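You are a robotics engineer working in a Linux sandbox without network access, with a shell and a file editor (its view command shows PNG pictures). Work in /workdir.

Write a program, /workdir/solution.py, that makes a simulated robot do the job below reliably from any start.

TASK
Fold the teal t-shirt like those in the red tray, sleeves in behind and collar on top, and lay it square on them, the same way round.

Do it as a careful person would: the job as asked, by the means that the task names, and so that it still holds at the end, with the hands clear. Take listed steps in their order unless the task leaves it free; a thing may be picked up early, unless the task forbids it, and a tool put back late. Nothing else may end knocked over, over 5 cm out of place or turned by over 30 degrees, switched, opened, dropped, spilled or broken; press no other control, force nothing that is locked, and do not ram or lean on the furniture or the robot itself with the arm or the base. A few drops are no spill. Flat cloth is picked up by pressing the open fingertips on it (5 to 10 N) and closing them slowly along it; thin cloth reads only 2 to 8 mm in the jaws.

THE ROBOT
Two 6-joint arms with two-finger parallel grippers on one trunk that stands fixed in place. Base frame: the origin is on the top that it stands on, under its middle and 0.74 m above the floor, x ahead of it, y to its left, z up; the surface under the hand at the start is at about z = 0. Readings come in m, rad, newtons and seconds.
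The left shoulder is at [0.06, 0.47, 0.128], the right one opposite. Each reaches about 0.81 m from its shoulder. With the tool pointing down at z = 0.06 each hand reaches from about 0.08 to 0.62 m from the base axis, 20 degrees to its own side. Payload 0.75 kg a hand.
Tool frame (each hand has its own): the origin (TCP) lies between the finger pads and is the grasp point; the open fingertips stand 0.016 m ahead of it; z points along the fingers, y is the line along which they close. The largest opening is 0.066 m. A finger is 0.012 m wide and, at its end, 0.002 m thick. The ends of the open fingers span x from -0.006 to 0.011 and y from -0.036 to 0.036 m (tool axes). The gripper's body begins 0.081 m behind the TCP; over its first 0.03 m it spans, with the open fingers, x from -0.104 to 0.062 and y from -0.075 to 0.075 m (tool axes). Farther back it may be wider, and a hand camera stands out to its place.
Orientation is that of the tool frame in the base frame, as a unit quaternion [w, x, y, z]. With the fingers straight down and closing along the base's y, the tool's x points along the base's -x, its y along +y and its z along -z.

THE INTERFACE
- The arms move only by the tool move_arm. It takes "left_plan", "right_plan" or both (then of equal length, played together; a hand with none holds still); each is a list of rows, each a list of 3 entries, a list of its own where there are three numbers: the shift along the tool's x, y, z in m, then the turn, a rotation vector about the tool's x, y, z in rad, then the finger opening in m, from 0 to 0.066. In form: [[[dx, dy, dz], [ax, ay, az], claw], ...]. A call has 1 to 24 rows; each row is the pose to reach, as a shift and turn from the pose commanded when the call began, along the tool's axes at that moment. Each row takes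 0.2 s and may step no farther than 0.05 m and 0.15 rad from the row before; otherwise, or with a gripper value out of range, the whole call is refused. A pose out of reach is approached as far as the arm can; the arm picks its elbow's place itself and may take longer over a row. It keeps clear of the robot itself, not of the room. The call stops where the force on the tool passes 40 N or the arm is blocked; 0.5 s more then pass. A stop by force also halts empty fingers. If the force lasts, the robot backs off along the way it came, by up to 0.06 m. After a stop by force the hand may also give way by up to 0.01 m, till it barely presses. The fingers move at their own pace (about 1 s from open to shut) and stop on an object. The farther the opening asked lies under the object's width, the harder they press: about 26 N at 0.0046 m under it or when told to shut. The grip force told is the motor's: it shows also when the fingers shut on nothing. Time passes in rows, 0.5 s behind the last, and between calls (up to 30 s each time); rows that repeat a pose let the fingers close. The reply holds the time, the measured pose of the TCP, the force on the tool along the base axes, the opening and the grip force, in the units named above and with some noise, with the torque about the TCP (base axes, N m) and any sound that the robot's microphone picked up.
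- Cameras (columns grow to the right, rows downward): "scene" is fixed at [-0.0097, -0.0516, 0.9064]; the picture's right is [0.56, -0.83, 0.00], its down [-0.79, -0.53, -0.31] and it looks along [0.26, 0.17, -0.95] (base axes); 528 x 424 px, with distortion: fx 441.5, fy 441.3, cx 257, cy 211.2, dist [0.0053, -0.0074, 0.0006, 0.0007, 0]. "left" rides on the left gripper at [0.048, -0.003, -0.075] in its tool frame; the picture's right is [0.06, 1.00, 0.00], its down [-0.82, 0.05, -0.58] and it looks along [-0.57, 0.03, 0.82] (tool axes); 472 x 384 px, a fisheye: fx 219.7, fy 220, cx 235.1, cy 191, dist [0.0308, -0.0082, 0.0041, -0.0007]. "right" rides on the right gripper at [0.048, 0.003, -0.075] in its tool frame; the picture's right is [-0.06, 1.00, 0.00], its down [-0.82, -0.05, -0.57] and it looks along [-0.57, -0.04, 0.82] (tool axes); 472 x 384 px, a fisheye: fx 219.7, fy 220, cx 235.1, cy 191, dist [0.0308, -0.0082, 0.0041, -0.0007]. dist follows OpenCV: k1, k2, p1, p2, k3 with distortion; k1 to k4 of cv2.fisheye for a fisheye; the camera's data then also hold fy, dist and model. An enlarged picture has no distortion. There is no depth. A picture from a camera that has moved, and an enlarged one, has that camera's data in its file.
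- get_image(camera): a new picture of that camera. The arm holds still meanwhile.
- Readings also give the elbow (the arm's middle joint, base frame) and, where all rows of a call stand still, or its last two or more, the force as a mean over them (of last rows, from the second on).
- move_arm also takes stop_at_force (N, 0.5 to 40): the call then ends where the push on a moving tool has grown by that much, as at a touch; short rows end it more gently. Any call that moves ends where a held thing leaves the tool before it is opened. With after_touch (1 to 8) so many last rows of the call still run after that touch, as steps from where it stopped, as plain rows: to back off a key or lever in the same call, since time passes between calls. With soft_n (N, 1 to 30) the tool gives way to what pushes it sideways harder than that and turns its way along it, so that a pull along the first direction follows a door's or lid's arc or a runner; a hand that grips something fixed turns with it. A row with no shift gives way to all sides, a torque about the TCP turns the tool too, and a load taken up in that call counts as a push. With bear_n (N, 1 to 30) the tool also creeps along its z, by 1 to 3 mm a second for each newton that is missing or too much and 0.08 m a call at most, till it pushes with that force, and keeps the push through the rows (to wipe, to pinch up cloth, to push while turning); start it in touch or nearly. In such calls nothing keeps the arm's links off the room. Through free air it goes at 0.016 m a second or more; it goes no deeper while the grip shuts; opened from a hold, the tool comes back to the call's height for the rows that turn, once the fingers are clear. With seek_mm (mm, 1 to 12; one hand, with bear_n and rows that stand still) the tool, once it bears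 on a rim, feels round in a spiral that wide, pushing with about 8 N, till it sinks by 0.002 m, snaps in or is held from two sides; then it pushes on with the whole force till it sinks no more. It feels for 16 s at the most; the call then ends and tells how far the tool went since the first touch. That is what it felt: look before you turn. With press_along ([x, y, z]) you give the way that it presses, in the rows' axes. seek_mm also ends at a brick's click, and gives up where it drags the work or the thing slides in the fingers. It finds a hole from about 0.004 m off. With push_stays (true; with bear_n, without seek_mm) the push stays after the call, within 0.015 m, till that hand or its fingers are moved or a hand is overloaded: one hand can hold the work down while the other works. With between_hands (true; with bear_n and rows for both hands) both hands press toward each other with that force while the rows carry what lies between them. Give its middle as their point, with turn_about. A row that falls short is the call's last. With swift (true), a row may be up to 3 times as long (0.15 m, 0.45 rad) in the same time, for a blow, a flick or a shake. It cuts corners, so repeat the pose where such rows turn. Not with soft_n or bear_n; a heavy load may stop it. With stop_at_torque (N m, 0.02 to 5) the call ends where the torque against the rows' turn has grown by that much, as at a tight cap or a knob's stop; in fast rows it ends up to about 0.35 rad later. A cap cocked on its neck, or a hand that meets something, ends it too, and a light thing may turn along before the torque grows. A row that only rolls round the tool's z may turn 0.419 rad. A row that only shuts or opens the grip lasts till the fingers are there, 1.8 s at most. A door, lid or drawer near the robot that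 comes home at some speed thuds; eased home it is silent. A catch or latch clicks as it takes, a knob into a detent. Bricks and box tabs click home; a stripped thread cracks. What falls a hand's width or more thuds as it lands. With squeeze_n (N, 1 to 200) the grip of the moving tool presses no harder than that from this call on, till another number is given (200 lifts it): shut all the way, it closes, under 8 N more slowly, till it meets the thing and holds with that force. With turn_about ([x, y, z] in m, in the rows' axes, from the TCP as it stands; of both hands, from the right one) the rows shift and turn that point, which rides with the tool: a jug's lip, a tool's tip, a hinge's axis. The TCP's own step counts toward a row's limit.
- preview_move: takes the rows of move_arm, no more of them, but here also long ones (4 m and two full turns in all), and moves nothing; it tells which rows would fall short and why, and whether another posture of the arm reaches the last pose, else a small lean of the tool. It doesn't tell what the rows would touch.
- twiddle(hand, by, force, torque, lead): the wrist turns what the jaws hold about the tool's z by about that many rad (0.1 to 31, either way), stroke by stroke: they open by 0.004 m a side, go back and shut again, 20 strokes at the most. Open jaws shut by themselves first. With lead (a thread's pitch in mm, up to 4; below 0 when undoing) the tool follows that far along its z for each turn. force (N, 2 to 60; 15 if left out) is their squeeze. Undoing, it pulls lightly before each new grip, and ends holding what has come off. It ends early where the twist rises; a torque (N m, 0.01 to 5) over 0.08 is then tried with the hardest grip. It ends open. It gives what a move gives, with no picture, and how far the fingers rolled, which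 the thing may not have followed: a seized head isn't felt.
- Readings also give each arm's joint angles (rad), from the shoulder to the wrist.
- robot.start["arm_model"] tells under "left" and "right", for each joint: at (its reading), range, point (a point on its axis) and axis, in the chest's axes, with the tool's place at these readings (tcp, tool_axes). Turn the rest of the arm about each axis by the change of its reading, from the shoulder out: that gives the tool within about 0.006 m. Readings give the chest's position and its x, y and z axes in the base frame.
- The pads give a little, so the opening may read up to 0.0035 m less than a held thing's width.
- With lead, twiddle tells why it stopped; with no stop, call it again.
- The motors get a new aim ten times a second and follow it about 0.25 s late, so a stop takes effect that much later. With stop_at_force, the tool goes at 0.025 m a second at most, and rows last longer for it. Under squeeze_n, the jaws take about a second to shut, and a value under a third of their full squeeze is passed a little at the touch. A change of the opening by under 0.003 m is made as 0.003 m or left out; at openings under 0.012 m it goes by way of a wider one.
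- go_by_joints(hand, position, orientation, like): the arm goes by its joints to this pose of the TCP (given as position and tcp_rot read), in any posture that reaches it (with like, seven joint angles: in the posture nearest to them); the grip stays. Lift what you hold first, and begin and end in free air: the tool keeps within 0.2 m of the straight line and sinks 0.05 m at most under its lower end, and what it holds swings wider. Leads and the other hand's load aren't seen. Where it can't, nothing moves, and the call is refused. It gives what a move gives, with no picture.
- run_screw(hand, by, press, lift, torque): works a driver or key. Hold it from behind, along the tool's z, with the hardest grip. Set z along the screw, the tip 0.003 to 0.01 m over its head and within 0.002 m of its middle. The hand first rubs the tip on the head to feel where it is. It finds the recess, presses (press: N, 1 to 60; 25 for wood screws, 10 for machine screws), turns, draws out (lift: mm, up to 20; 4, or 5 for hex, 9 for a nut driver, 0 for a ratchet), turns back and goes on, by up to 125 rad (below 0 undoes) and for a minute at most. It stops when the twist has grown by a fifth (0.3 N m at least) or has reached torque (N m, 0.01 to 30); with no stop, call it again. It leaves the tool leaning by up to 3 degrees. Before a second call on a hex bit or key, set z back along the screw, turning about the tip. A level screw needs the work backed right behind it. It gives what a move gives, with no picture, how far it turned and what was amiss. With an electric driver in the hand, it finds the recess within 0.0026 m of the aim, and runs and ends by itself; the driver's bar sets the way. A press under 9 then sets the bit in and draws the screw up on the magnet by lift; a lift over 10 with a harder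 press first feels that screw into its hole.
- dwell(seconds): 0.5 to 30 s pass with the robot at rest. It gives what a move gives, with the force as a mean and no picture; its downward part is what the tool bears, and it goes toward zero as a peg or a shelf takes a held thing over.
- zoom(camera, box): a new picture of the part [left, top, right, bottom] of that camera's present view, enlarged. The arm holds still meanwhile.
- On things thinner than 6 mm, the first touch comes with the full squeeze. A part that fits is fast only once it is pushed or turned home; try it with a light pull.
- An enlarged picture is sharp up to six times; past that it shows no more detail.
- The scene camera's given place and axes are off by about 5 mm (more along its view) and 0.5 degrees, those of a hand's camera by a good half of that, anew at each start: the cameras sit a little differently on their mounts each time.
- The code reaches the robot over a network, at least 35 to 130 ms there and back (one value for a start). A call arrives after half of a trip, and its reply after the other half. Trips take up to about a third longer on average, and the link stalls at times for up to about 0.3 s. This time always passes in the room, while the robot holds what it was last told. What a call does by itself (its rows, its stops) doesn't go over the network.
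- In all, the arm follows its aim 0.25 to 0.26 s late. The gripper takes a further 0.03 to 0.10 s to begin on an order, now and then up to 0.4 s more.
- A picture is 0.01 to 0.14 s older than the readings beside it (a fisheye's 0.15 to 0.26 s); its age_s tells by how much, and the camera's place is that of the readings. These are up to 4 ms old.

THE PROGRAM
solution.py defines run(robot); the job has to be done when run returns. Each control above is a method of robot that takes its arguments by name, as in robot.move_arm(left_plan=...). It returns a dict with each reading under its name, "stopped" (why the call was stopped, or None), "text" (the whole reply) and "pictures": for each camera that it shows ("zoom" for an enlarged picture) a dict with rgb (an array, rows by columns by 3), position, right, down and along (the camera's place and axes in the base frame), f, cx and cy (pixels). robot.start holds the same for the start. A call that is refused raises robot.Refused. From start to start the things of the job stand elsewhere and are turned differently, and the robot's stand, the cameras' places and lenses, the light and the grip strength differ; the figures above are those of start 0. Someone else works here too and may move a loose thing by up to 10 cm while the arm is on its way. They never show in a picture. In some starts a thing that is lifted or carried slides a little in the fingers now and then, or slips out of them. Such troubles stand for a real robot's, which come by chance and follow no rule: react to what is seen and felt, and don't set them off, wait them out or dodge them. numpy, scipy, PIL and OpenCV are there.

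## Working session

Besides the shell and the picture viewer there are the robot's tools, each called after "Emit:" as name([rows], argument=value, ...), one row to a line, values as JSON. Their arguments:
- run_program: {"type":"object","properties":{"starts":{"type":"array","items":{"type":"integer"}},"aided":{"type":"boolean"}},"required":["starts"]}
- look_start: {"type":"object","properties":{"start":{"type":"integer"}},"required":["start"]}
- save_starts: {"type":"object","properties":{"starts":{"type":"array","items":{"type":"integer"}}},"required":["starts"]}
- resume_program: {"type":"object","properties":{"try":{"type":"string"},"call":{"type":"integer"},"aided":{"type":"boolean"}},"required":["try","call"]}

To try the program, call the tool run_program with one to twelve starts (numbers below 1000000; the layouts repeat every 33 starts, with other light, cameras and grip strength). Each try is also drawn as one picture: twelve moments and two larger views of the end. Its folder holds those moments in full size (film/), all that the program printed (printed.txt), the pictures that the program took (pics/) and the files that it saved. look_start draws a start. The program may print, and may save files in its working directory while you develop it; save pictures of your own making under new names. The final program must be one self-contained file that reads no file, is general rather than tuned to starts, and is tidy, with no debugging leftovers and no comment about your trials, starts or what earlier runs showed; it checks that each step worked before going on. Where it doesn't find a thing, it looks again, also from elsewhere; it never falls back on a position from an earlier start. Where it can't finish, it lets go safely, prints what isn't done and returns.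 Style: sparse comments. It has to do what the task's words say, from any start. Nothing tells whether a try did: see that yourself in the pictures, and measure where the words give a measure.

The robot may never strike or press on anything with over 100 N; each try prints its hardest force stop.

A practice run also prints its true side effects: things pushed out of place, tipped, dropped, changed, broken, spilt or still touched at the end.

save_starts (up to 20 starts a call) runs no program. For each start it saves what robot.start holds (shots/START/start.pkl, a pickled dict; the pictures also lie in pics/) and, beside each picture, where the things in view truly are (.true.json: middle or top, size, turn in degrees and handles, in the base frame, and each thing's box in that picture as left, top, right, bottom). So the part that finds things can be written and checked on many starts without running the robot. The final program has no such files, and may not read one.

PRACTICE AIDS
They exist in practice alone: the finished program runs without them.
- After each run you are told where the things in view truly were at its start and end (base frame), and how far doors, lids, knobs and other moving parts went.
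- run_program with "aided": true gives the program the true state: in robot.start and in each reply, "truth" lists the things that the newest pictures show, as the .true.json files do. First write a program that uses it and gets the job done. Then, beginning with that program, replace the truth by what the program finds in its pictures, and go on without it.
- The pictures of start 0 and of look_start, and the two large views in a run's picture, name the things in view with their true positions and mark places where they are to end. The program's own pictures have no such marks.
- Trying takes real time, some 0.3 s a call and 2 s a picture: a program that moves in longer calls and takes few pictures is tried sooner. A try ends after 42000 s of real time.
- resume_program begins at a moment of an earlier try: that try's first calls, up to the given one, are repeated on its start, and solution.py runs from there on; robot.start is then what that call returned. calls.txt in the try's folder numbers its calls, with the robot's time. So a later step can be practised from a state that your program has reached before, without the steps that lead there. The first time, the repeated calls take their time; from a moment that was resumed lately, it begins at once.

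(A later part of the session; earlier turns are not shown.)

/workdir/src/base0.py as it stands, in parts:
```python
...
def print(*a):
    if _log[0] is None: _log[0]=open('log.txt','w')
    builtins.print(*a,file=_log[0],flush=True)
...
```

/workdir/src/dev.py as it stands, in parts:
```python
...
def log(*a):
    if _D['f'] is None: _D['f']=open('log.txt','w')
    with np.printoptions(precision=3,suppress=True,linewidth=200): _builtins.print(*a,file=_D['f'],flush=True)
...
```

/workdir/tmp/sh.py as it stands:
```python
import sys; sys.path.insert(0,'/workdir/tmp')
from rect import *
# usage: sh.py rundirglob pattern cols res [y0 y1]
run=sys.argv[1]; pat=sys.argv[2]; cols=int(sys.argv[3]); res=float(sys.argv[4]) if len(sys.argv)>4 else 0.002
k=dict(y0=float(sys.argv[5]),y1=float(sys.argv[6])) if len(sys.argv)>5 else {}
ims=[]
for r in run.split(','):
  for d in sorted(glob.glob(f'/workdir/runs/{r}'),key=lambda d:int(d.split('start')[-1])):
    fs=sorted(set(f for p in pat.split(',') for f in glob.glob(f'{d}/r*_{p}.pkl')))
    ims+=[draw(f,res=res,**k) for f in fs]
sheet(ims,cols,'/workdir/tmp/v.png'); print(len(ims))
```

View /workdir/tmp/v.png

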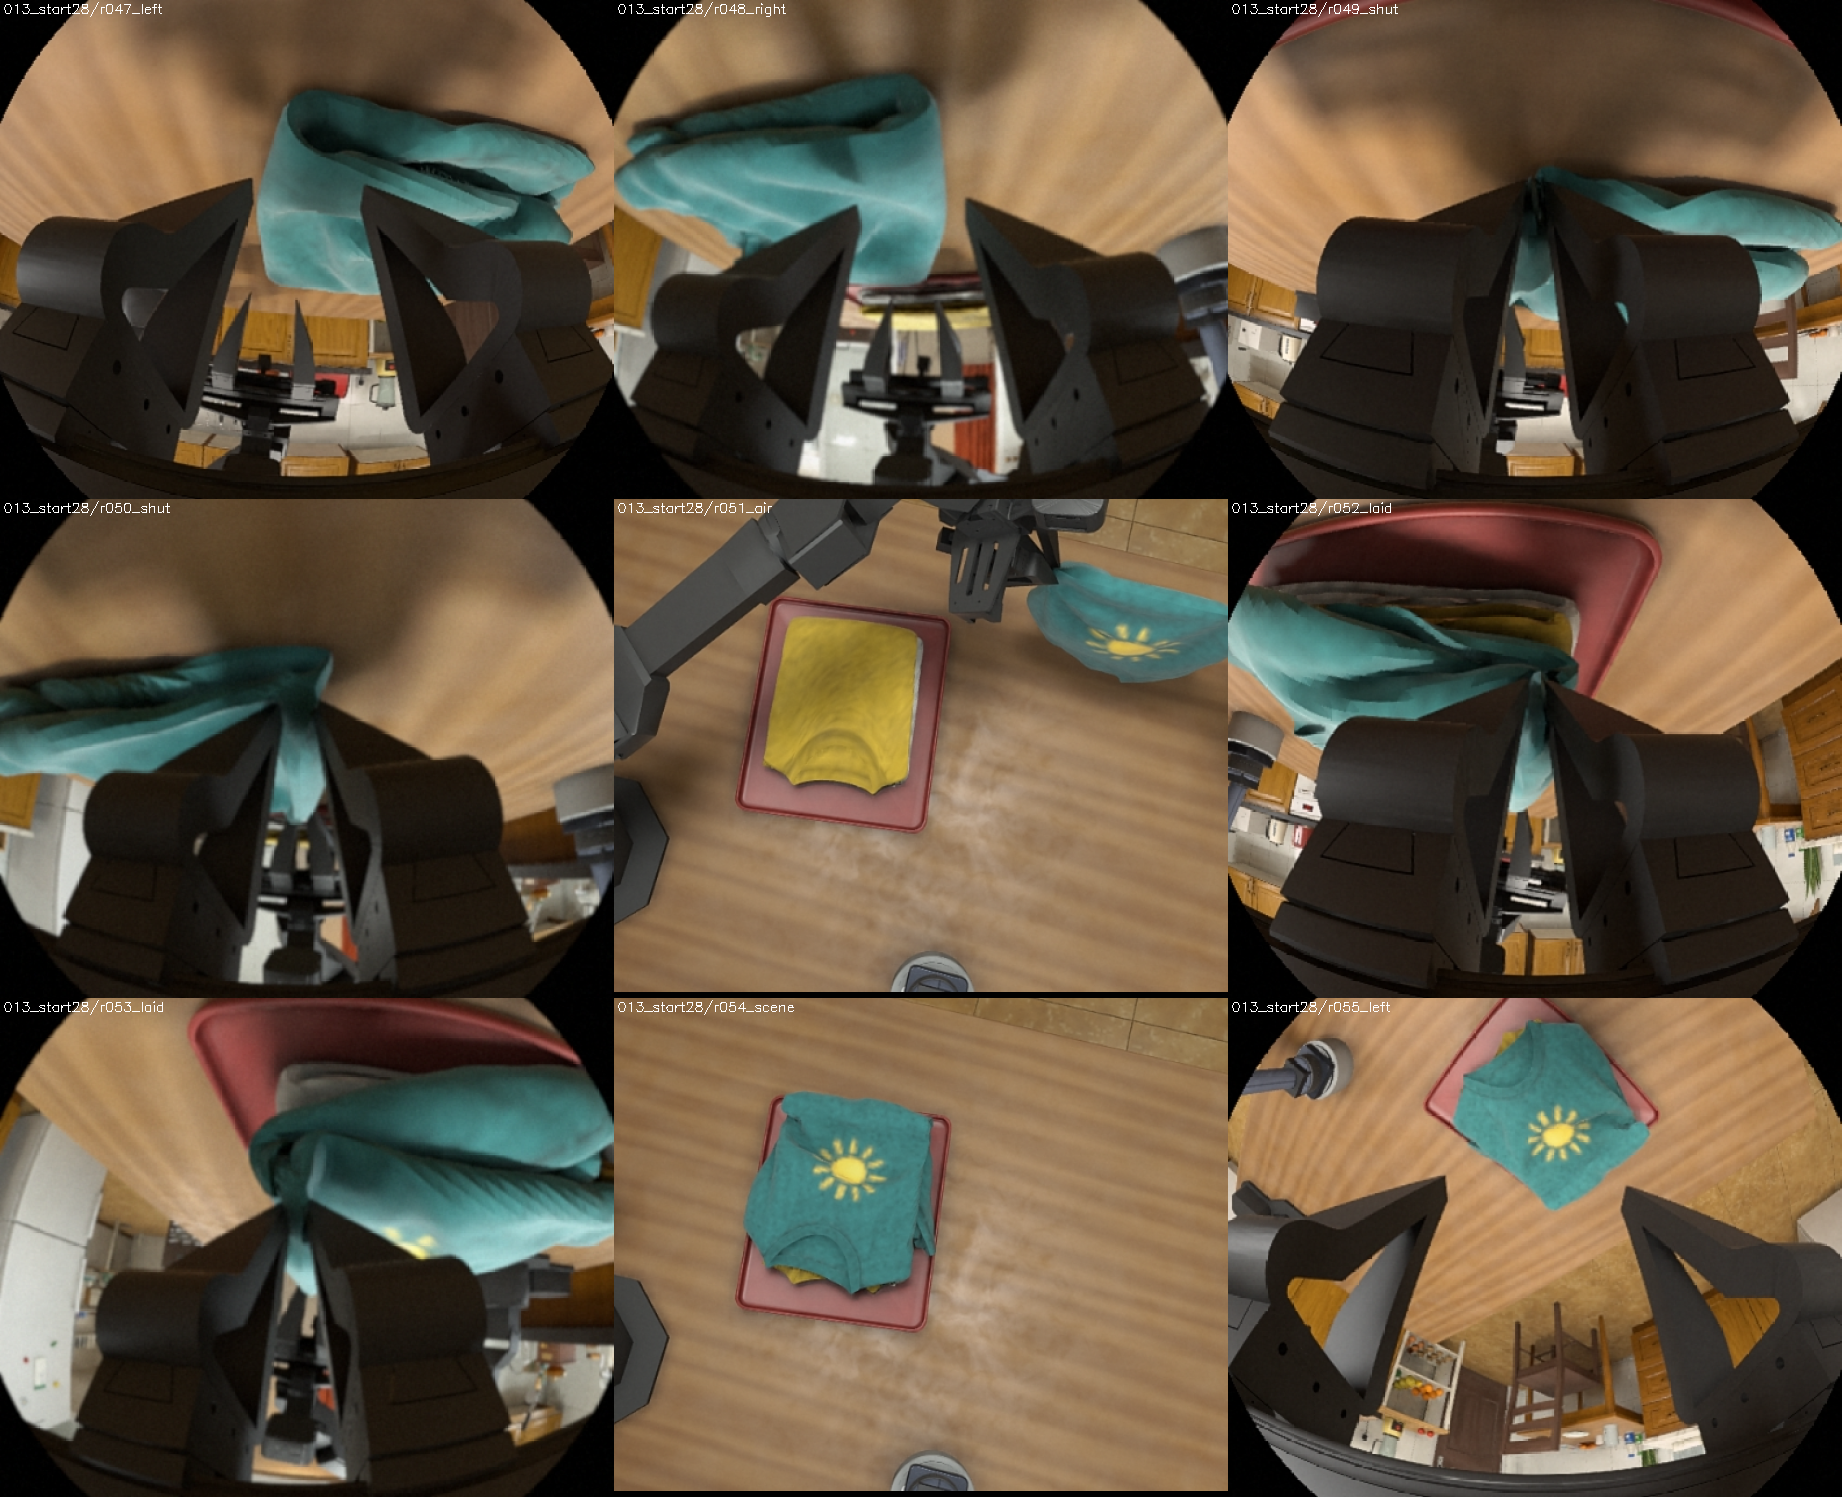

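```bash
cd /workdir
for s in 17 9 4 29 28 15; do echo == $s; grep -A12 -m1 'shut' runs/013_start$s/log.txt | grep mv | cut -c1-200 | sed 's/w=[0-9]* //' | head -9; done; grep -h 'INSPECT' runs/013_start28/log.txt | cut -c150-1200; grep -B4 -A3 -m1 'TEXT' runs/013_start9/log.txt | cut -c1-700
```

```text
== 17
  mv14 t=17.2 n=12  | l [0.17, 0.002, 0.404] e[-2, -4, -9] r2 F[1, -3, 0] g4.9/15 | r [0.174, -0.198, 0.409] e[2, 2, -7] r1 F[0, 1, -2] g5.3/14
  mv15 t=18.1 n=1  | l [0.168, 0.019, 0.408] e[-4, -5, -6] r1 F[2, -6, 4] g4.9/15 | r [0.174, -0.217, 0.416] e[1, 3, 0] r1 F[2, 3, 4] g5.3/14
  mv16 t=18.8 n=1  | l [0.168, 0.037, 0.406] e[-4, -7, -9] r1 F[0, -2, 0] g4.9/15 | r [0.174, -0.236, 0.417] e[2, 4, 1] r0 F[2, 3, 3] g5.3/13
  mv17 t=19.7 n=1  | l [0.17, 0.056, 0.406] e[-2, -7, -9] r1 F[-1, -1, -4] g4.9/15 | r [0.172, -0.257, 0.418] e[0, 3, 2] r0 F[2, 3, 2] g5.3/14
  mv18 t=20.5 n=1  | l [0.168, 0.075, 0.408] e[-4, -7, -8] r1 F[0, -1, -2] g4.9/15 | r [0.171, -0.279, 0.418] e[-1, 1, 3] r1 F[1, 3, 3] g5.3/14
  mv19 t=21.3 n=1  | l [0.168, 0.095, 0.411] e[-4, -7, -4] r1 F[1, -7, 6] g5.1/15 | r [0.17, -0.301, 0.418] e[-1, 0, 2] r0 F[0, 3, 5] g5.3/14
  mv20 t=22.1 n=1  | l [0.168, 0.104, 0.411] e[-5, -7, -5] r1 F[2, -9, 5] g5.3/16 | r [0.169, -0.31, 0.418] e[-2, 1, 2] r1 F[2, 5, 3] g5.3/14
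  mv21 t=22.9 n=1  | l [0.167, 0.112, 0.41] e[-6, -9, -5] r1 F[1, -12, 5] g5.4/17 | r [0.169, -0.319, 0.416] e[-2, 2, 0] r0 F[1, 7, 4] g5.4/14
  mv22 t=25.6 n=11  | l [0.45, 0.101, 0.034] e[-9, -8, 4] r1 F[-6, 3, 1] g5.1/15 | r [0.454, -0.302, 0.029] e[-5, 7, -1] r1 F[-4, 0, 2] g5.3/15
== 9
  mv14 t=21.1 n=20  | l [0.17, 0.003, 0.404] e[-1, -3, -9] r2 F[1, -3, 0] g3.7/16 | r [0.172, -0.2, 0.411] e[-1, 2, -4] r1 F[0, 0, -3] g4.0/14
  mv15 t=21.8 n=1  | l [0.17, 0.02, 0.407] e[-2, -6, -8] r1 F[1, -2, 0] g3.7/16 | r [0.17, -0.218, 0.416] e[-2, 3, 0] r0 F[1, 4, 4] g4.0/13
  mv16 t=22.6 n=1  | l [0.171, 0.04, 0.41] e[-1, -5, -4] r0 F[1, -6, 5] g3.7/16 | r [0.17, -0.241, 0.416] e[-2, 1, 0] r0 F[1, 3, 5] g4.0/14
  mv17 t=23.4 n=1  | l [0.171, 0.058, 0.408] e[-1, -6, -7] r1 F[1, -3, 0] g3.7/16 | r [0.17, -0.261, 0.415] e[-2, 1, -1] r0 F[0, 1, 4] g4.0/14
  mv18 t=24.5 n=1  | l [0.172, 0.079, 0.412] e[-1, -4, -4] r0 F[2, -4, 3] g3.7/16 | r [0.169, -0.281, 0.416] e[-3, 1, 0] r0 F[-1, 3, 4] g4.0/13
  mv19 t=25.3 n=1  | l [0.17, 0.098, 0.413] e[-2, -5, -3] r0 F[2, -7, 5] g3.7/16 | r [0.169, -0.301, 0.416] e[-3, 1, 0] r0 F[0, 4, 5] g4.0/14
  mv20 t=26.2 n=1  | l [0.17, 0.106, 0.412] e[-3, -6, -3] r1 F[2, -8, 4] g3.7/17 | r [0.168, -0.31, 0.415] e[-3, 2, -1] r1 F[1, 5, 4] g4.3/14
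  mv21 t=27.0 n=1  | l [0.169, 0.116, 0.412] e[-4, -6, -4] r1 F[2, -10, 5] g4.0/17 | r [0.168, -0.318, 0.415] e[-3, 3, -1] r1 F[2, 6, 4] g4.7/15
  mv22 t=29.8 n=11  | l [0.452, 0.106, 0.032] e[-7, -4, 2] r1 F[-4, 2, 0] g3.7/17 | r [0.453, -0.303, 0.033] e[-6, 7, 3] r1 F[-4, -1, 2] g4.0/14
== 4
  mv14 t=19.4 n=13  | l [0.171, -0.058, 0.396] e[0, -4, -16] r2 F[0, -1, -1] g4.8/17 | r [0.17, -0.264, 0.414] e[-2, 1, -2] r1 F[1, -1, -3] g4.1/16
  mv15 t=20.2 n=1  | l [0.17, -0.041, 0.404] e[-2, -6, -8] r1 F[0, -5, 2] g4.8/17 | r [0.168, -0.285, 0.416] e[-3, 1, 0] r0 F[2, 2, 3] g4.1/16
  mv16 t=21.1 n=1  | l [0.169, -0.023, 0.407] e[-3, -7, -6] r0 F[2, -9, 6] g4.8/17 | r [0.17, -0.304, 0.417] e[-1, 2, 1] r0 F[1, 2, 2] g4.1/15
  mv17 t=21.9 n=1  | l [0.168, -0.003, 0.408] e[-3, -6, -6] r1 F[2, -7, 5] g4.8/17 | r [0.169, -0.324, 0.417] e[-2, 2, 1] r0 F[1, 2, 2] g4.1/16
  mv18 t=22.8 n=1  | l [0.168, 0.016, 0.407] e[-4, -6, -7] r1 F[2, -4, -1] g4.8/16 | r [0.168, -0.345, 0.416] e[-3, 1, 1] r0 F[1, 2, 3] g4.1/15
  mv19 t=23.6 n=1  | l [0.169, 0.035, 0.408] e[-3, -7, -6] r0 F[1, -6, 4] g4.8/17 | r [0.169, -0.364, 0.417] e[-1, 2, 1] r0 F[1, 3, 3] g4.3/16
  mv20 t=24.4 n=1  | l [0.168, 0.044, 0.407] e[-4, -8, -8] r1 F[0, -4, -1] g4.8/17 | r [0.168, -0.372, 0.418] e[-2, 4, 2] r1 F[1, 3, 3] g4.1/16
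  mv21 t=25.2 n=1  | l [0.166, 0.052, 0.408] e[-6, -9, -7] r1 F[1, -12, 5] g4.9/17 | r [0.167, -0.381, 0.417] e[-2, 5, 1] r1 F[2, 6, 3] g4.3/16
  mv22 t=28.2 n=12  | l [0.45, 0.042, 0.034] e[-8, -5, 4] r1 F[-7, 4, 0] g4.8/17 | r [0.452, -0.37, 0.031] e[-7, 4, 1] r1 F[-4, 1, 2] g3.9/15
== 29
  mv15 t=18.9 n=13  | l [0.171, 0.006, 0.405] e[-1, -2, -8] r1 F[1, -7, 6] g3.3/16 | r [0.172, -0.202, 0.412] e[0, 0, -4] r1 F[0, 1, -3] g3.8/16
  mv16 t=19.7 n=1  | l [0.17, 0.023, 0.407] e[-1, -4, -7] r1 F[0, -6, 2] g3.3/17 | r [0.171, -0.221, 0.417] e[-1, 2, 1] r0 F[1, 4, 5] g3.8/15
  mv17 t=20.5 n=1  | l [0.171, 0.042, 0.408] e[-1, -4, -7] r1 F[1, -4, 1] g3.3/16 | r [0.17, -0.242, 0.416] e[-2, 0, 0] r0 F[1, 3, 4] g3.8/15
  mv18 t=21.3 n=1  | l [0.171, 0.06, 0.408] e[-1, -5, -7] r1 F[1, -4, 2] g3.3/16 | r [0.17, -0.262, 0.417] e[-1, 0, 1] r0 F[1, 3, 3] g3.8/15
  mv19 t=22.3 n=1  | l [0.172, 0.08, 0.41] e[-1, -4, -6] r1 F[2, -4, 1] g3.3/16 | r [0.171, -0.283, 0.417] e[-1, 0, 1] r1 F[1, 3, 3] g3.8/15
  mv20 t=23.1 n=1  | l [0.17, 0.098, 0.413] e[-3, -6, -3] r0 F[2, -7, 5] g3.3/16 | r [0.17, -0.303, 0.417] e[-2, 0, 1] r0 F[1, 3, 3] g3.8/15
  mv21 t=23.9 n=1  | l [0.17, 0.107, 0.412] e[-3, -6, -4] r0 F[0, -7, 6] g3.3/16 | r [0.168, -0.313, 0.417] e[-3, 0, 1] r1 F[2, 4, 4] g3.7/15
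  mv22 t=24.6 n=1  | l [0.17, 0.116, 0.412] e[-3, -7, -4] r1 F[0, -8, 5] g3.4/16 | r [0.168, -0.323, 0.416] e[-3, 0, 0] r1 F[1, 5, 3] g3.7/15
  mv23 t=27.4 n=11  | l [0.455, 0.111, 0.031] e[-4, 0, 1] r0 F[-4, 3, 0] g3.3/15 | r [0.452, -0.308, 0.032] e[-7, 4, 2] r1 F[-4, 0, 1] g3.7/15
== 28
  mv14 t=20.7 n=21  | l [0.172, 0.001, 0.401] e[0, -5, -13] r2 F[0, -1, -2] g4.0/14 | r [0.171, -0.2, 0.41] e[-1, 1, -5] r1 F[0, 1, -2] g3.4/13
  mv15 t=21.6 n=1  | l [0.172, 0.019, 0.407] e[0, -6, -7] r1 F[2, -9, 6] g4.0/14 | r [0.17, -0.218, 0.416] e[-3, 2, 0] r1 F[1, 3, 4] g3.4/13
  mv16 t=22.6 n=1  | l [0.172, 0.039, 0.407] e[0, -6, -8] r1 F[2, -6, 3] g4.0/14 | r [0.17, -0.241, 0.416] e[-2, 0, 0] r0 F[1, 2, 4] g3.4/13
  mv17 t=23.4 n=1  | l [0.172, 0.058, 0.408] e[0, -6, -7] r1 F[1, -3, 2] g4.0/15 | r [0.17, -0.261, 0.417] e[-2, 0, 1] r0 F[2, 3, 4] g3.4/13
  mv18 t=24.3 n=1  | l [0.172, 0.078, 0.409] e[0, -4, -7] r1 F[0, 1, -4] g4.0/15 | r [0.17, -0.28, 0.417] e[-2, 1, 1] r1 F[1, 3, 3] g3.6/13
  mv19 t=25.2 n=1  | l [0.173, 0.096, 0.412] e[0, -6, -4] r1 F[3, -8, 5] g4.1/15 | r [0.168, -0.3, 0.417] e[-3, 1, 1] r1 F[2, 4, 4] g3.6/13
  mv20 t=26.0 n=1  | l [0.171, 0.104, 0.411] e[-1, -8, -4] r1 F[2, -10, 6] g4.1/15 | r [0.169, -0.309, 0.416] e[-2, 2, 1] r1 F[1, 5, 5] g3.8/14
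  mv21 t=26.8 n=1  | l [0.169, 0.113, 0.41] e[-3, -8, -5] r1 F[3, -11, 5] g4.3/16 | r [0.168, -0.318, 0.416] e[-3, 3, 0] r1 F[1, 7, 5] g4.0/14
  mv22 t=29.6 n=11  | l [0.451, 0.106, 0.032] e[-8, -3, 2] r1 F[-5, 1, 0] g3.2/16 | r [0.451, -0.303, 0.033] e[-8, 7, 3] r1 F[-4, 1, 0] g3.8/13
== 15
  mv28 t=40.9 n=16  | l [0.175, 0.188, 0.408] e[2, -2, -8] r1 F[0, 0, -3] g3.6/16 | r [0.172, -0.009, 0.399] e[0, 6, -14] r2 F[0, 4, 3] g3.6/16
  mv29 t=41.7 n=1  | l [0.173, 0.206, 0.414] e[0, -5, -2] r0 F[1, -3, 4] g3.6/16 | r [0.17, -0.025, 0.4] e[-2, 9, -14] r2 F[1, 4, 2] g3.6/15
  mv30 t=44.7 n=11  | l [0.457, 0.2, 0.031] e[-2, 1, 1] r1 F[-4, 4, 2] g3.6/16 | r [0.457, -0.027, 0.029] e[0, -6, -1] r1 F[-6, -6, 0] g3.6/15
  mv31 t=46.0 n=1  | l [0.459, 0.199, 0.03] e[0, 0, 0] r0 F[-5, 3, 1] g39.5/0 | r [0.459, -0.025, 0.03] e[1, -5, -1] r1 F[-4, -4, 1] g39.5/0
  mv32 t=49.4 n=14  | l [0.252, 0.479, 0.2] e[2, -1, 0] r1 F[2, -1, 2] g39.5/0 | r [0.253, -0.52, 0.2] e[3, 0, 0] r1 F[3, -1, 0] g39.5/0
-shirt', 'centre': [0.348, 0.194, 0.059], 'corners': [[0.259, 0.306, 0.037], [0.244, 0.089, 0.05], [0.445, 0.109, 0.066], [0.424, 0.289, 0.084]], 'top_z': 0.09, 'own_corners': [[0.288, 0.065, 0.019], [0.279, 0.266, 0.049], [0.344, 0.217, 0.059], [0.308, 0.171, 0.05]], 'lies_open': 0.31, 'neck': [0.222, 0.206, 0.047]}
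  pic34 call76 right
  aim right [ 0.155 -0.179] [-0.026  0.006] 0.95
  mv77 t=109.8 w=2113 n=4  | l [0.123, -0.02, 0.021] e[3, -5, 11] r2 F[1, 1, 7] g32.2/0 | r [0.13, -0.175, 0.022] e[4, 2, 10] r1 F[-1, -15, 35] g32.5/1
  mv78 t=110.7 w=2127 n=1 stopped in row 1 (right hand): the force on the tool passed its limit at 45 N (the readings are from after the stop); the commanded pose is now the measured one | l [0.127, -0.02, 0.022] e[8, -5, 12] r2 F[1, 0, 4] g17.7/0 | r [0.127, -0.175, 0.022] e[1, 1, 11] r2 F[0, 0, 4] g25.7/0
   TEXT  chest position: [-0.0, -0.0002, 0.128] chest axes: [[1.0, 0.0, 0.0], [0.0, 1.0, 0.0], [0.0, 0.0, 1.0]] stops so far: 1, the hardest at 45 N stopped in row 1 (right hand): the force on the tool passed its limit at 45 N (the readings are from after the stop); the commanded pose is now the measured one
  pic35 call79 shut
  pic36 call80 shut
  mv81 t=114.1 w=2193 n=13  | l [0.48, -0.007, 0.037] e[-8, -3, -1] r1 F[-4, 4, 2] g4.0/18 | r [0.476, -0.163, 0.037] e[-5, -2, -3] r1 F[-5, -1, 1] g0.0/26
```

```bash
cd /workdir && cat tmp/fake.py tmp/lib.py tmp/rect.py; rm -f tmp/v.png; python3 tmp/sh.py '013_start17,013_start9,013_start4' 'Vs2,Vf*' 7 0.002
```

```text
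# kinematic stand-in: checks code paths and row limits only
import sys,pickle,json,numpy as np,os,cv2,time
from scipy.spatial.transform import Rotation as Rot
class Refused(Exception): pass
PAT=np.array([[0,0],[0.158,0],[0.159,0.255],[0.204,0.252],[0.245,0.336],[0.128,0.397],[0.06,0.424],[0.05,0.436],[0.025,0.427],[0,0.425]]); PAT=np.r_[PAT,PAT[::-1]*[-1,1]]
_g=np.stack(np.meshgrid(np.arange(-.25,.25,.0015),np.arange(0,.44,.0015)),-1).reshape(-1,2)
MAT=_g[[cv2.pointPolygonTest(PAT.astype(np.float32),tuple(map(float,p)),False)>=0 for p in _g]]
def rays(c):
    h,w=c['rgb'].shape[:2]; u,v=np.meshgrid(np.arange(w),np.arange(h)); x=(u-c['cx'])/c['f']; y=(v-c['cy'])/c['f']
    if c.get('model')=='fisheye':
        r=np.hypot(x,y)+1e-9; t=r/(1+0.025*r*r); return np.stack([np.sin(t)*x/r,np.sin(t)*y/r,np.cos(t)],-1)
    return np.stack([x,y,1+0*x],-1)
class Fake:
    Refused=Refused
    def __init__(s,n):
        s.start=pickle.load(open(f'/workdir/shots/{n}/start.pkl','rb')); T=s.start['truth']=json.load(open(f'/workdir/shots/{n}/pics/000_scene.true.json'))['things']; s.r=dict(s.start)
        if len(T)<4: T+=[dict(T[1],name='red tray')]
        s.pile=[t for t in T if 'yellow' in t['name']][0]; a,b=np.array(T[0]['own_corners'])[2:,:2]; d=(b-a)/np.linalg.norm(b-a); n_=np.array([-d[1],d[0]])
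        m=_g-[0,.22]; m=m[abs(m[:,0])/.125+abs(m[:,1])/.11<1]; s.P=(a+b)/2+m[:,:1]*d+m[:,1:]*n_; s.z=0.004; s.held={}; s.top=0; s.cam={}; s.sun=None; s.flipped=a[1]<b[1]
        for h in('left','right'):
            c=s.start['pictures'][h]; R=s.R(h); s.cam[h]=(R.inv().apply(c['position']-s.r[h+'_position']),R.inv().apply([c['right'],c['down'],c['along']]))
        s.short=[]
    def R(s,h): q=s.r[h+'_tcp_rot']; return Rot.from_quat(list(q[1:])+[q[0]])
    def tip(s,h): return np.array(s.r[h+'_position'])+s.R(h).apply([0,0,.016])
    def move_arm(s,left_plan=None,right_plan=None,**kw):
        r=dict(s.r); k=3 if kw.get('swift') else 1; let={}
        for h,pl in (('left',left_plan),('right',right_plan)):
            if pl is None: continue
            assert 1<=len(pl)<=24
            R=s.R(h); p0=np.zeros(3); R0=Rot.identity(); P0=np.array(r[h+'_position'])
            for d,a,g in pl:
                assert np.linalg.norm(np.array(d)-p0)<=0.05*k,(d,p0); assert (R0.inv()*Rot.from_rotvec(a)).magnitude()<=0.15*k; assert 0<=g<=0.066
                p0=np.array(d); R0=Rot.from_rotvec(a); p=P0+R.apply(p0)
                w=p-0.2*(R*R0).apply([0,0,1])-[0.06,0.47*(1 if h=='left' else -1),0.128]
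                if not 0.14<np.linalg.norm(w)<0.595: s.short.append((h,np.round(p,2).tolist()))
                if h in s.held: s.top=max(s.top,p[2])
            r[h+'_position']=list(p); q=(R*R0).as_quat(); r[h+'_tcp_rot']=[q[3],*q[:3]]; r[h+'_grip_width']=max(g,0.004); n=len(pl)
            s.r=r
            if g==0 and h not in s.held: s.held[h]=(s.tip(h)[:2],s.R(h)); s.top=0
            if g>0.01 and h in s.held: let[h]=s.held.pop(h)
        if let: s.lay(let)
        r['time_s']+=n*0.2+0.6+(2 if 'squeeze_n' in kw else 0); s.r=r; return r
    def lay(s,let):
        a=np.mean([p for p,_ in let.values()],0); b=np.mean([s.tip(h)[:2] for h in let],0); h0=list(let)[0]
        t=np.radians(s.pile['yaw']); A=np.array([[np.cos(t),np.sin(t)],[-np.sin(t),np.cos(t)]]); c=np.array(s.pile['centre'][:2])
        if len(let)==1 and abs((abs((a-c)@A.T)-[.1225,.145]).max())<.012:
            w=(s.R(h0)*let[h0][1].inv()).as_rotvec()[2]; M=np.array([[np.cos(w),np.sin(w)],[-np.sin(w),np.cos(w)]])
            if s.z>.05: s.P=b+(s.P-a)@M
            for t in s.start['truth'][1:]: t['centre']=[*map(float,b+(np.array(t['centre'][:2])-a)@M),0]; t['yaw']+=np.degrees(w)
        elif len(let)==2 and s.tip(h0)[2]>0.05:
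            m=_g[(abs(_g[:,0])<.095)&(_g[:,1]<.23)]-[0.004,.11]; s.P=c+m@A; s.z=0.06
        elif len(let)==2 and s.top>0.28:
            v=s.tip('left')[:2]-s.tip('right')[:2]; v/=np.linalg.norm(v); u=np.array([v[1],-v[0]]); m=MAT.copy(); sun=None
            if s.top<0.45:
                m[:,1]=-abs(m[:,1]-.3)-.01; u=u*np.sign(b[0]-.3); sun=np.array([0,-.025])
            else: u=u*np.sign(.33-b[0]); m[:,1]-=0.008
            s.P=b+m[:,:1]*v+m[:,1:]*u; s.sun=None if sun is None else b+sun[1]*u
        elif np.linalg.norm(b-a)>0.02:
            d=(b-a)/np.linalg.norm(b-a); t=(s.P-(a+b)/2)@d; s.P=s.P-2*np.minimum(t,0)[:,None]*d
    def render(s,c):
        D=rays(c)@np.array([c['right'],c['down'],c['along']]); im=np.zeros(D.shape,np.uint8); im[:]=(190,150,110)
        hit=lambda z:(c['position']+D*((z-c['position'][2])/np.minimum(D[...,2],-1e-3))[...,None])[...,:2]
        t=np.radians(s.pile['yaw']); A=np.array([[np.cos(t),np.sin(t)],[-np.sin(t),np.cos(t)]])
        for z,w,l,col in((.012,.245,.29,(160,80,75)),(.044,.189,.229,(220,190,70))):
            im[(abs((hit(z)-s.pile['centre'][:2])@A.T)<[w/2,l/2]).all(-1)]=col
        q=(hit(.044)-s.pile['centre'][:2])@A.T; im[(abs(np.hypot(q[...,0],q[...,1]-.102)-.057)<.003)&(q[...,1]<.1)]=(180,150,50)
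        M=np.zeros((600,800),np.uint8); I=np.clip(np.round((s.P+[.2,.8])/.002).astype(int),0,[599,799]); M[I[:,0],I[:,1]]=1; M=cv2.morphologyEx(M,cv2.MORPH_CLOSE,np.ones((3,3)))
        I=np.clip(np.round((hit(s.z)+[.2,.8])/.002),0,[599,799]).astype(int); im[M[I[...,0],I[...,1]]>0]=(80,160,160)
        if s.sun is not None: im[np.linalg.norm(hit(s.z)-s.sun,axis=-1)<0.015]=(230,220,120)
        return dict(c,rgb=im)
    def get_image(s,camera):
        c=dict(s.start['pictures'][camera]); c.pop('masks',None)
        if camera!='scene':
            R=s.R(camera); c['position']=s.r[camera+'_position']+R.apply(s.cam[camera][0]); c['right'],c['down'],c['along']=R.apply(s.cam[camera][1])
        return {'stopped':None,'text':'','pictures':{camera:s.render(c)},'truth':s.start['truth']}
    def zoom(s,camera,box): r=s.get_image(camera); r['pictures']['zoom']=r['pictures'].pop(camera); return r
    def dwell(s,seconds): return s.r
if __name__=='__main__':
    sys.path.insert(0,'/workdir'); import solution,shutil
    for n in sys.argv[1:]:
        shutil.rmtree(f'/tmp/fk/{n}',ignore_errors=True); os.makedirs(f'/tmp/fk/{n}'); os.chdir(f'/tmp/fk/{n}')
        if hasattr(solution,'_D'): solution._D.update(f=None,n=0,calls=0)
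        f=Fake(int(n)); solution.run(f); print(n,'ok',round(f.r['time_s']),'short:',f.short[:2],len(f.short))
import sys,glob,pickle,json,time
sys.path.insert(0,'/workdir/tmp')
import rect
from rect import sheet,load
for _f in ('motion','vision'): exec(open(f'/workdir/src/{_f}.py').read())
def show(view,x0=0.03,x1=0.65,y0=-0.45,y1=0.3,res=0.002,name=''):
    im,to=rect.top(view.pictures[0],x0,x1,y0,y1,res,view.height)
    for p in view.pictures[1:]:
        im2,_=rect.top(p,x0,x1,y0,y1,res,view.height); m=im.sum(2)==0; im[m]=im2[m]
    for p in view.outline: cv2.circle(im,to(p),0,(255,255,255),-1)
    for p in view.cut: cv2.circle(im,to(p),1,(0,0,255),-1)
    cv2.putText(im,name,(3,13),0,0.45,(255,255,255),1)
    return im,to
import sys; sys.path.insert(0,'/workdir/src')
from base0 import *
from builtins import print
import glob
def pix(c,P):
    d=np.asarray(P,float)-c['position']; x,y,z=d@c['right'],d@c['down'],d@c['along']
    k=c.get('dist')
    if c.get('model')=='fisheye':
        r=np.hypot(x,y)+1e-12; t=np.arctan2(r,z); s=t*(1+k[0]*t**2+k[1]*t**4+k[2]*t**6+k[3]*t**8)/r; u,v=x*s,y*s
    else:
        u,v=x/z,y/z
        if k is not None:
            r2=u*u+v*v; s=1+k[0]*r2+k[1]*r2*r2; u,v=u*s+2*k[2]*u*v+k[3]*(r2+2*u*u),v*s+k[2]*(r2+2*v*v)+2*k[3]*u*v
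    return np.stack([c['cx']+c['f']*u,c['cy']+c.get('fy',c['f'])*v],-1)
def top(c,x0=0.05,x1=0.62,y0=-0.42,y1=0.24,res=0.001,z=0.003):
    X,Y=np.meshgrid(np.arange(x1,x0,-res),np.arange(y1,y0,-res),indexing='ij')
    U=pix(c,np.stack([X,Y,0*X+z],-1)).astype(np.float32)
    return cv2.remap(c['rgb'],U[...,0],U[...,1],cv2.INTER_CUBIC)[:,:,::-1].copy(), lambda p:(int(round((y1-p[1])/res)),int(round((x1-p[0])/res)))
def load(f):
    r=pickle.load(open(f,'rb')); k,c=list(r['pictures'].items())[0]
    if k in('left','right'): c.setdefault('opening',r.get('readings',{}).get(k+'_grip_width',0.066))
    return c,r
def draw(f,grid=True,**k):
    c,r=load(f); im,to=top(c,**k)
    if grid:
        for x in np.arange(0.,0.7,0.05):
            for y in np.arange(-0.6,0.6,0.05): cv2.circle(im,to((x,y)),1,(255,255,255) if round(x*20)%2 or round(y*20)%2 else (0,0,0),-1)
    for T in r.get('truth') or []:
        if 'teal' in T['name']:
            for p in T['own_corners']+[T['neck']]: cv2.circle(im,to(p),2,(0,0,255),-1)
    cv2.putText(im,f.split('runs/')[-1],(3,13),0,0.45,(255,255,255),1)
    return im
def sheet(ims,cols,out):
    H=max(i.shape[0] for i in ims); W=max(i.shape[1] for i in ims)
    ims=[cv2.copyMakeBorder(i,0,H-i.shape[0],0,W-i.shape[1],0) for i in ims]
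    while len(ims)%cols: ims.append(np.zeros_like(ims[0]))
    cv2.imwrite(out,np.vstack([np.hstack(ims[i:i+cols]) for i in range(0,len(ims),cols)]))
20
```

View /workdir/tmp/v.png

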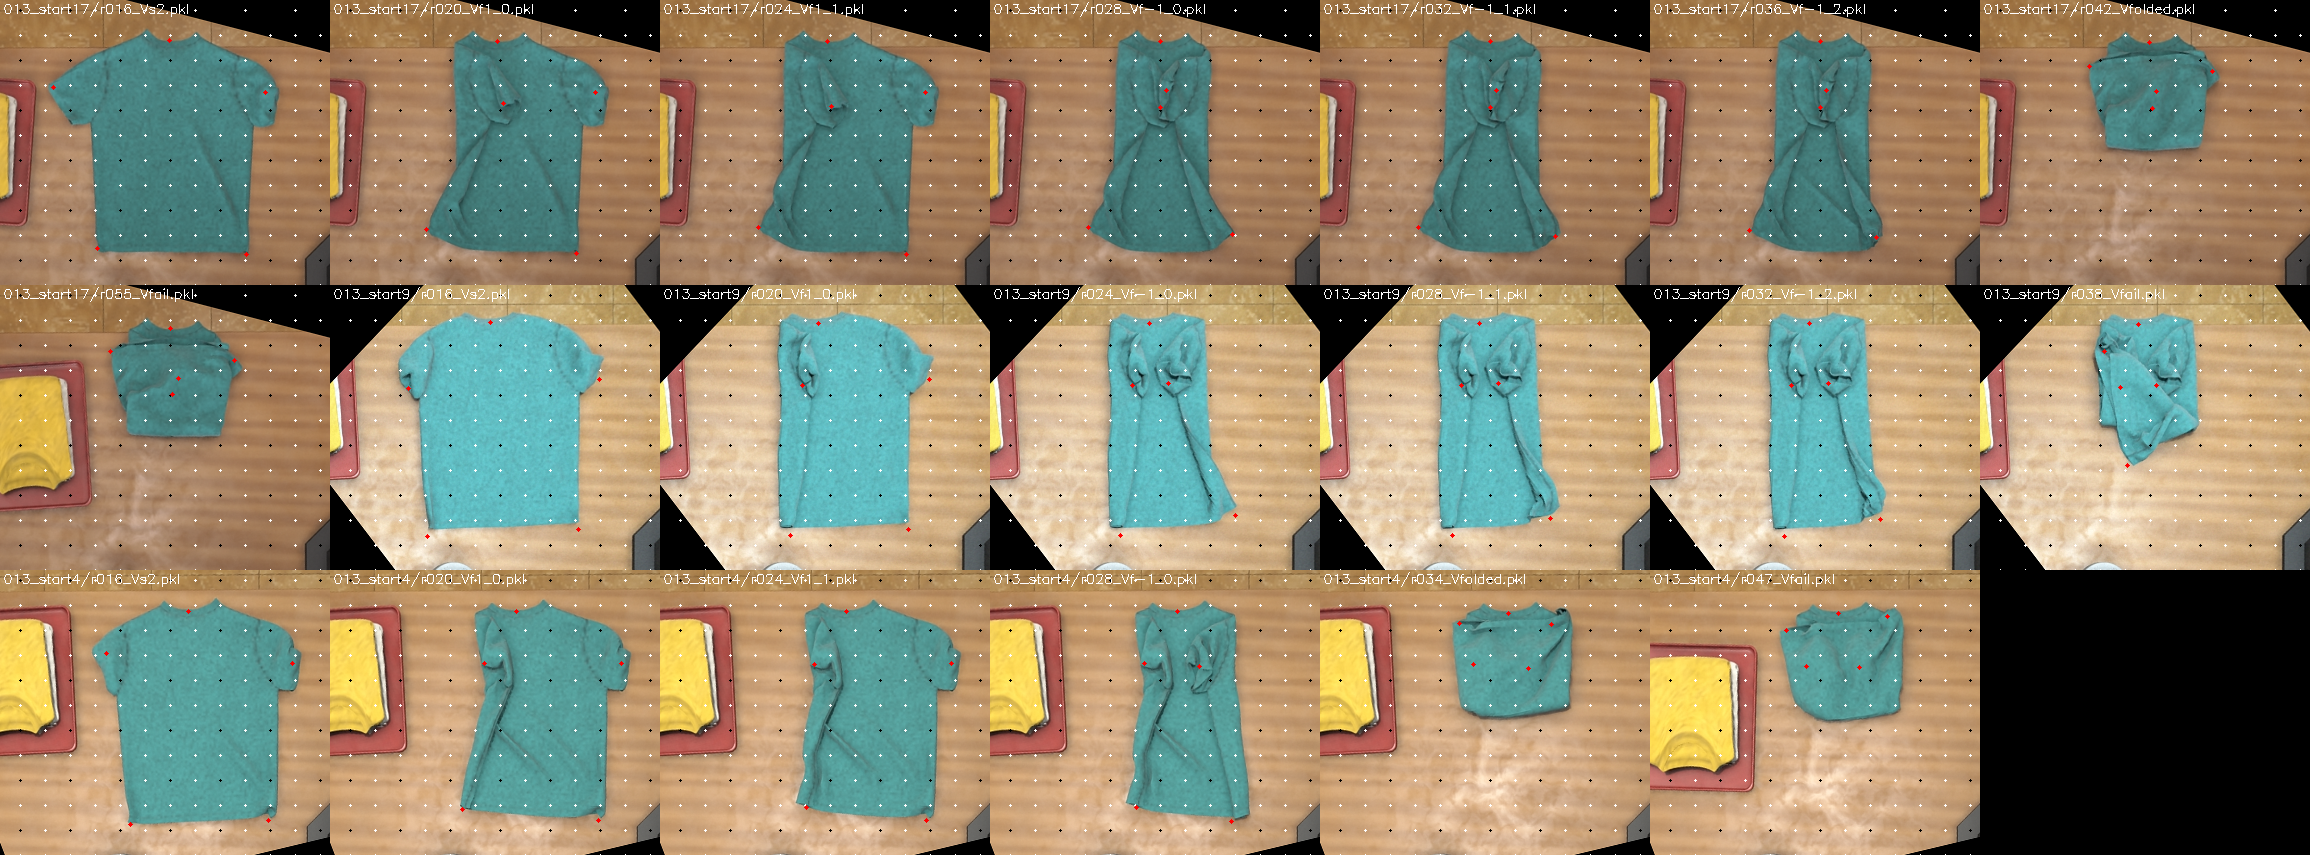

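```bash
cd /workdir && ls -d runs/008* runs/009* runs/010* runs/011* | tr '\n' ' '; ls runs/008_start*/ | grep V | sort | uniq | head -30 | tr '\n' ' '; ls exp; cat > tmp/stiff.py <<'E'
import re,glob,numpy as np
rows=[]
for f in glob.glob('/workdir/runs/01[13]_start*/log.txt'):
    L=open(f).read().split('\n')
    for i,l in enumerate(L[:-1]):
        if ' mv' in l and ' aim' in L[i-1]:
            for m in re.finditer(r'\| (l|r) \[(.*?)\] e\[(.*?)\] r\d+ F\[(.*?)\]',l):
                p,e,F=[np.array(eval(m.group(k)+',')) for k in (2,3,4)]
                r=np.hypot(p[0]-.06,p[1]-(.47 if m.group(1)=='l' else -.47)); rows.append((r,p[2],e[2],F[2]))
R=np.array(sorted(rows))
for a in np.arange(.2,.72,.04):
    s=R[(R[:,0]>=a)&(R[:,0]<a+.04)]
    if len(s): print(f'{a:.2f} n={len(s)} z={s[:,1].mean():.3f} e={s[:,2].mean():.1f} ({s[:,2].min():.0f}..{s[:,2].max():.0f}) F={s[:,3].mean():.1f} ({s[:,3].min():.0f}..{s[:,3].max():.0f}) k={np.median(s[:,3]/np.maximum(s[:,2],1)):.2f}')
E
python3 tmp/stiff.py
```

```text
runs/008_start1 runs/008_start14 runs/008_start18 runs/008_start2 runs/008_start21 runs/008_start30 runs/009_start21 runs/010_start18 runs/011_start17 runs/011_start23 runs/011_start28 runs/011_start29 runs/011_start4 runs/011_start9 common.py
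e1.py
e2.py
e3.py
e4.py
e5.py
e6.py
e7.py
t1.py
0.20 n=2 z=0.018 e=7.0 (7..7) F=18.5 (18..19) k=2.64
0.24 n=12 z=0.018 e=7.1 (6..9) F=13.2 (6..22) k=1.99
0.28 n=8 z=0.019 e=8.2 (7..10) F=15.0 (4..35) k=1.54
0.32 n=3 z=0.023 e=11.7 (8..16) F=15.3 (10..18) k=1.25
0.36 n=11 z=0.020 e=8.8 (6..14) F=8.8 (3..14) k=1.00
0.40 n=12 z=0.020 e=8.6 (6..10) F=10.0 (5..15) k=1.00
0.44 n=19 z=0.019 e=7.9 (5..13) F=7.0 (2..13) k=0.75
0.48 n=17 z=0.019 e=8.2 (6..11) F=6.8 (2..12) k=0.78
0.52 n=14 z=0.019 e=8.4 (8..10) F=7.3 (2..13) k=0.82
0.56 n=5 z=0.020 e=8.8 (7..11) F=9.8 (8..11) k=1.11
0.64 n=1 z=0.021 e=11.0 (11..11) F=9.0 (9..9) k=0.82
0.68 n=1 z=0.025 e=15.0 (15..15) F=10.0 (10..10) k=0.67
```

```bash
cd /workdir && ls runs/008_start21 | tr '\n' ' '; ls runs/009_start21 runs/010_start18 | tr '\n' ' '; grep -n -A22 'def fold' exp/e4.py | head -70
```

```text
calls.txt film film.png log.txt pics printed.txt r001_s1.pkl r002_Zs1.pkl r003_press_left.pkl r004_press_right.pkl r005_shut_left.pkl r006_shut_right.pkl r007_s2.pkl r008_Zs2.pkl r009_f1.pkl r010_Zf1.pkl r011_f2.pkl r012_Zf2.pkl r013_end.pkl r014_Zend.pkl solution.py runs/009_start21: calls.txt film film.png printed.txt solution.py  runs/010_start18: calls.txt film film.png printed.txt solution.py 
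```

```bash
cd /workdir && rm -f tmp/v.png; python3 tmp/sh.py '008_start*' 's2,f2' 6 0.0018 -0.35 0.3; tail -62 runs/008_start21/solution.py | cut -c1-220
```

```text
12
def pin(A,tg,op=0.03,zp=0.012,zh=0.08,lean=0.,pics=False):
    R={h:pinch_pose(h,p,c,lean) for h,(p,c) in tg.items()}
    for h in R:
        if R[h] is None: log('NO POSE',h,tg[h]); R[h]=reaching(h,at(tg[h][0],0.04),upright(heading(h,tg[h][0])))
    A.move({h:[(at(A.aim[h],max(A.aim[h][2],zh)),None,op),(at(p,zh),R[h],op),(at(p,0.04),None,None)] for h,(p,c) in tg.items()})
    e={h:(A.place(h)-A.aim[h])[:2]*0.7 for h in tg}
    A.move({h:[(at(p-e[h]-R[h][:2,2]*TIP,zp-TIP*(1+R[h][2,2])),None,None)] for h,(p,c) in tg.items()},step=0.015)
    if pics:
        for h in tg: shot(A,h,'press_'+h)
    A.grip(tg,0.)
    if pics:
        for h in tg: shot(A,h,'shut_'+h)
def arc(p,q,h,z1=0.026):
    return [at(p+(q-p)*(1-np.cos(t))/2,0.02+(z1-0.02)*t/np.pi+h*np.sin(t)) for t in np.linspace(0,np.pi,7)[1:]]
def look(A,name):
    c=shot(A,'scene',name); T=truth(); P=np.array(T['corners']+T['own_corners']+[T['neck']])-c['position']
    u=np.c_[c['cx']+c['f']*(P@c['right'])/(P@c['along']),c['cy']+c['f']*(P@c['down'])/(P@c['along'])]
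    shot(A,'scene','Z'+name,[*np.maximum(u.min(0)-30,0),*np.minimum(u.max(0)+30,[528,424])]); log(name,T); return T
def hemframe(T):
    oc=np.array(T['own_corners'])[:,:2]; H=sorted(oc[:2],key=lambda p:-p[1]); v=unit(H[0]-H[1]); u=np.array([v[1],-v[0]]); u*=np.sign(u@(np.array(T['centre'][:2])-H[0]))
    return H,u,v
def run(robot):
    A=Arms(robot); T=robot.start['truth'][0]
    V={0.224:0,0.281:1,0.303:2,0.285:3,0.22:4,0.269:5}[T['centre'][0]]
    oc=np.array(T['own_corners'])[:,:2]; co=np.array(T['corners'])[:,:2]
    d=unit(co[1]-co[0]); n=np.array([-d[1],d[0]]); n*=np.sign(n@(np.array(T['centre'][:2])-co[0]))
    pin(A,{'left':(oc[2]+0.018*d+0.008*n,d),'right':(oc[3],co[3]-co[2])},op=0.045,zh=0.15,lean=0.15)
    yc=-0.08
    def both(way,yl=0,yr=0,**k): A.move({'left':[([x,yc+w/2,z],upright(yl),None) for x,w,z in way],'right':[([x,yc-w/2,z],upright(yr),None) for x,w,z in way]},**k)
    both([(0.27,0.28,0.2),(0.22,0.39,0.35),(0.17,0.39,0.31),(0.25,0.39,0.2),(0.46,0.39,0.03)])
    A.grip(HANDS,0.04); park(A); T=look(A,'s1')
    H,u,v=hemframe(T); bite=[0.012,0.018,0.025,0.018,0.008,0.014][V]
    if V<4: tg={'left':(H[0]-0.012*v+(bite-0.015)*u,u),'right':(H[1]+0.012*v+(bite-0.015)*u,u)}; yl,yr=-np.pi/2,np.pi/2; w=0.283
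    else: tg={'left':(H[0]-0.012*v+(bite-0.004)*u,v),'right':(H[1]+0.012*v+(bite-0.004)*u,v)}; yl=yr=0; w=0.275
    pin(A,tg,pics=True)
    both([(0.3,w,0.22),(0.42,w,0.49)],yl,yr)
    if V%2==0: both([(0.56,w,0.46),(0.52,w,0.36),(0.36,w,0.17),(0.2,w,0.05),(0.12,w,0.024)],yl,yr)
    else:
        both([(0.3,w,0.49)],yl,yr); both([(0.55,w,0.45),(0.45,w,0.3),(0.3,w,0.12),(0.12,w,0.04)],yl,yr,step=0.1,swift=True); both([(0.12,w,0.024)],yl,yr)
    A.grip(HANDS,0.03); park(A); T=look(A,'s2')
    H,u,v=hemframe(T); neck=np.array(T['neck'][:2]); u=unit(neck-(H[0]+H[1])/2); v=np.array([-u[1],u[0]]); o=neck-0.425*u
    S=lambda a,b:o+a*v+b*u
    tips=sorted(np.array(T['own_corners'])[2:,:2],key=lambda p:-p[1]); sg={'left':1,'right':-1}
    fix={h:(tips[i]-0.012*u,u) for i,h in enumerate(HANDS) if np.linalg.norm(tips[i]-S(sg[h]*0.222,0.348))>0.025}
    if fix:
        pin(A,fix); A.move({h:[(at(S(sg[h]*0.2,0.345),0.07),None,None),(at(S(sg[h]*0.224,0.338),0.024),None,None)] for h in fix}); A.grip(fix,0.03); park(A); T=look(A,'s3')
    F=0.092
    def fold(items,name):
        pin(A,{h:(S(a,b),c) for h,(a,b,c) in items.items()})
        A.move({h:[(p,None,None) for p in arc(S(a,b),S(2*F*np.sign(a)-a,b),0.6*(abs(a)-F),0.028)] for h,(a,b,c) in items.items()},step=0.035)
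        A.grip(items,0.025); A.move({h:[(at(A.aim[h],0.09),None,None),(at((A.aim[h][:2]+PARK[h][:2])/2,0.14),None,None)] for h in items}); look(A,name)
    hb=(H[0]-o)@u+0.012
    sleeve=lambda s:(s*0.212,0.30,u) if V!=2 else (s*0.197,0.272,u)
    hem=lambda s:(s*0.155,hb if V!=5 else 0.08,v)
    if V in(3,4):
        fold({'left':sleeve(1),'right':(0.15,hb+0.01,u) if V==3 else hem(1)},'f1'); park(A)
        fold({'right':sleeve(-1),'left':(-0.15,hb+0.01,u)},'f2')
    else:
        seq=[('left',sleeve(1)),('right',sleeve(-1)),('left',hem(1)),('right',hem(-1))]
        if V==1: seq=seq[2:]+seq[:2]
        for i,(h,it) in enumerate(seq): fold({h:it},f'f{i+1}')
    park(A); look(A,'end')
```

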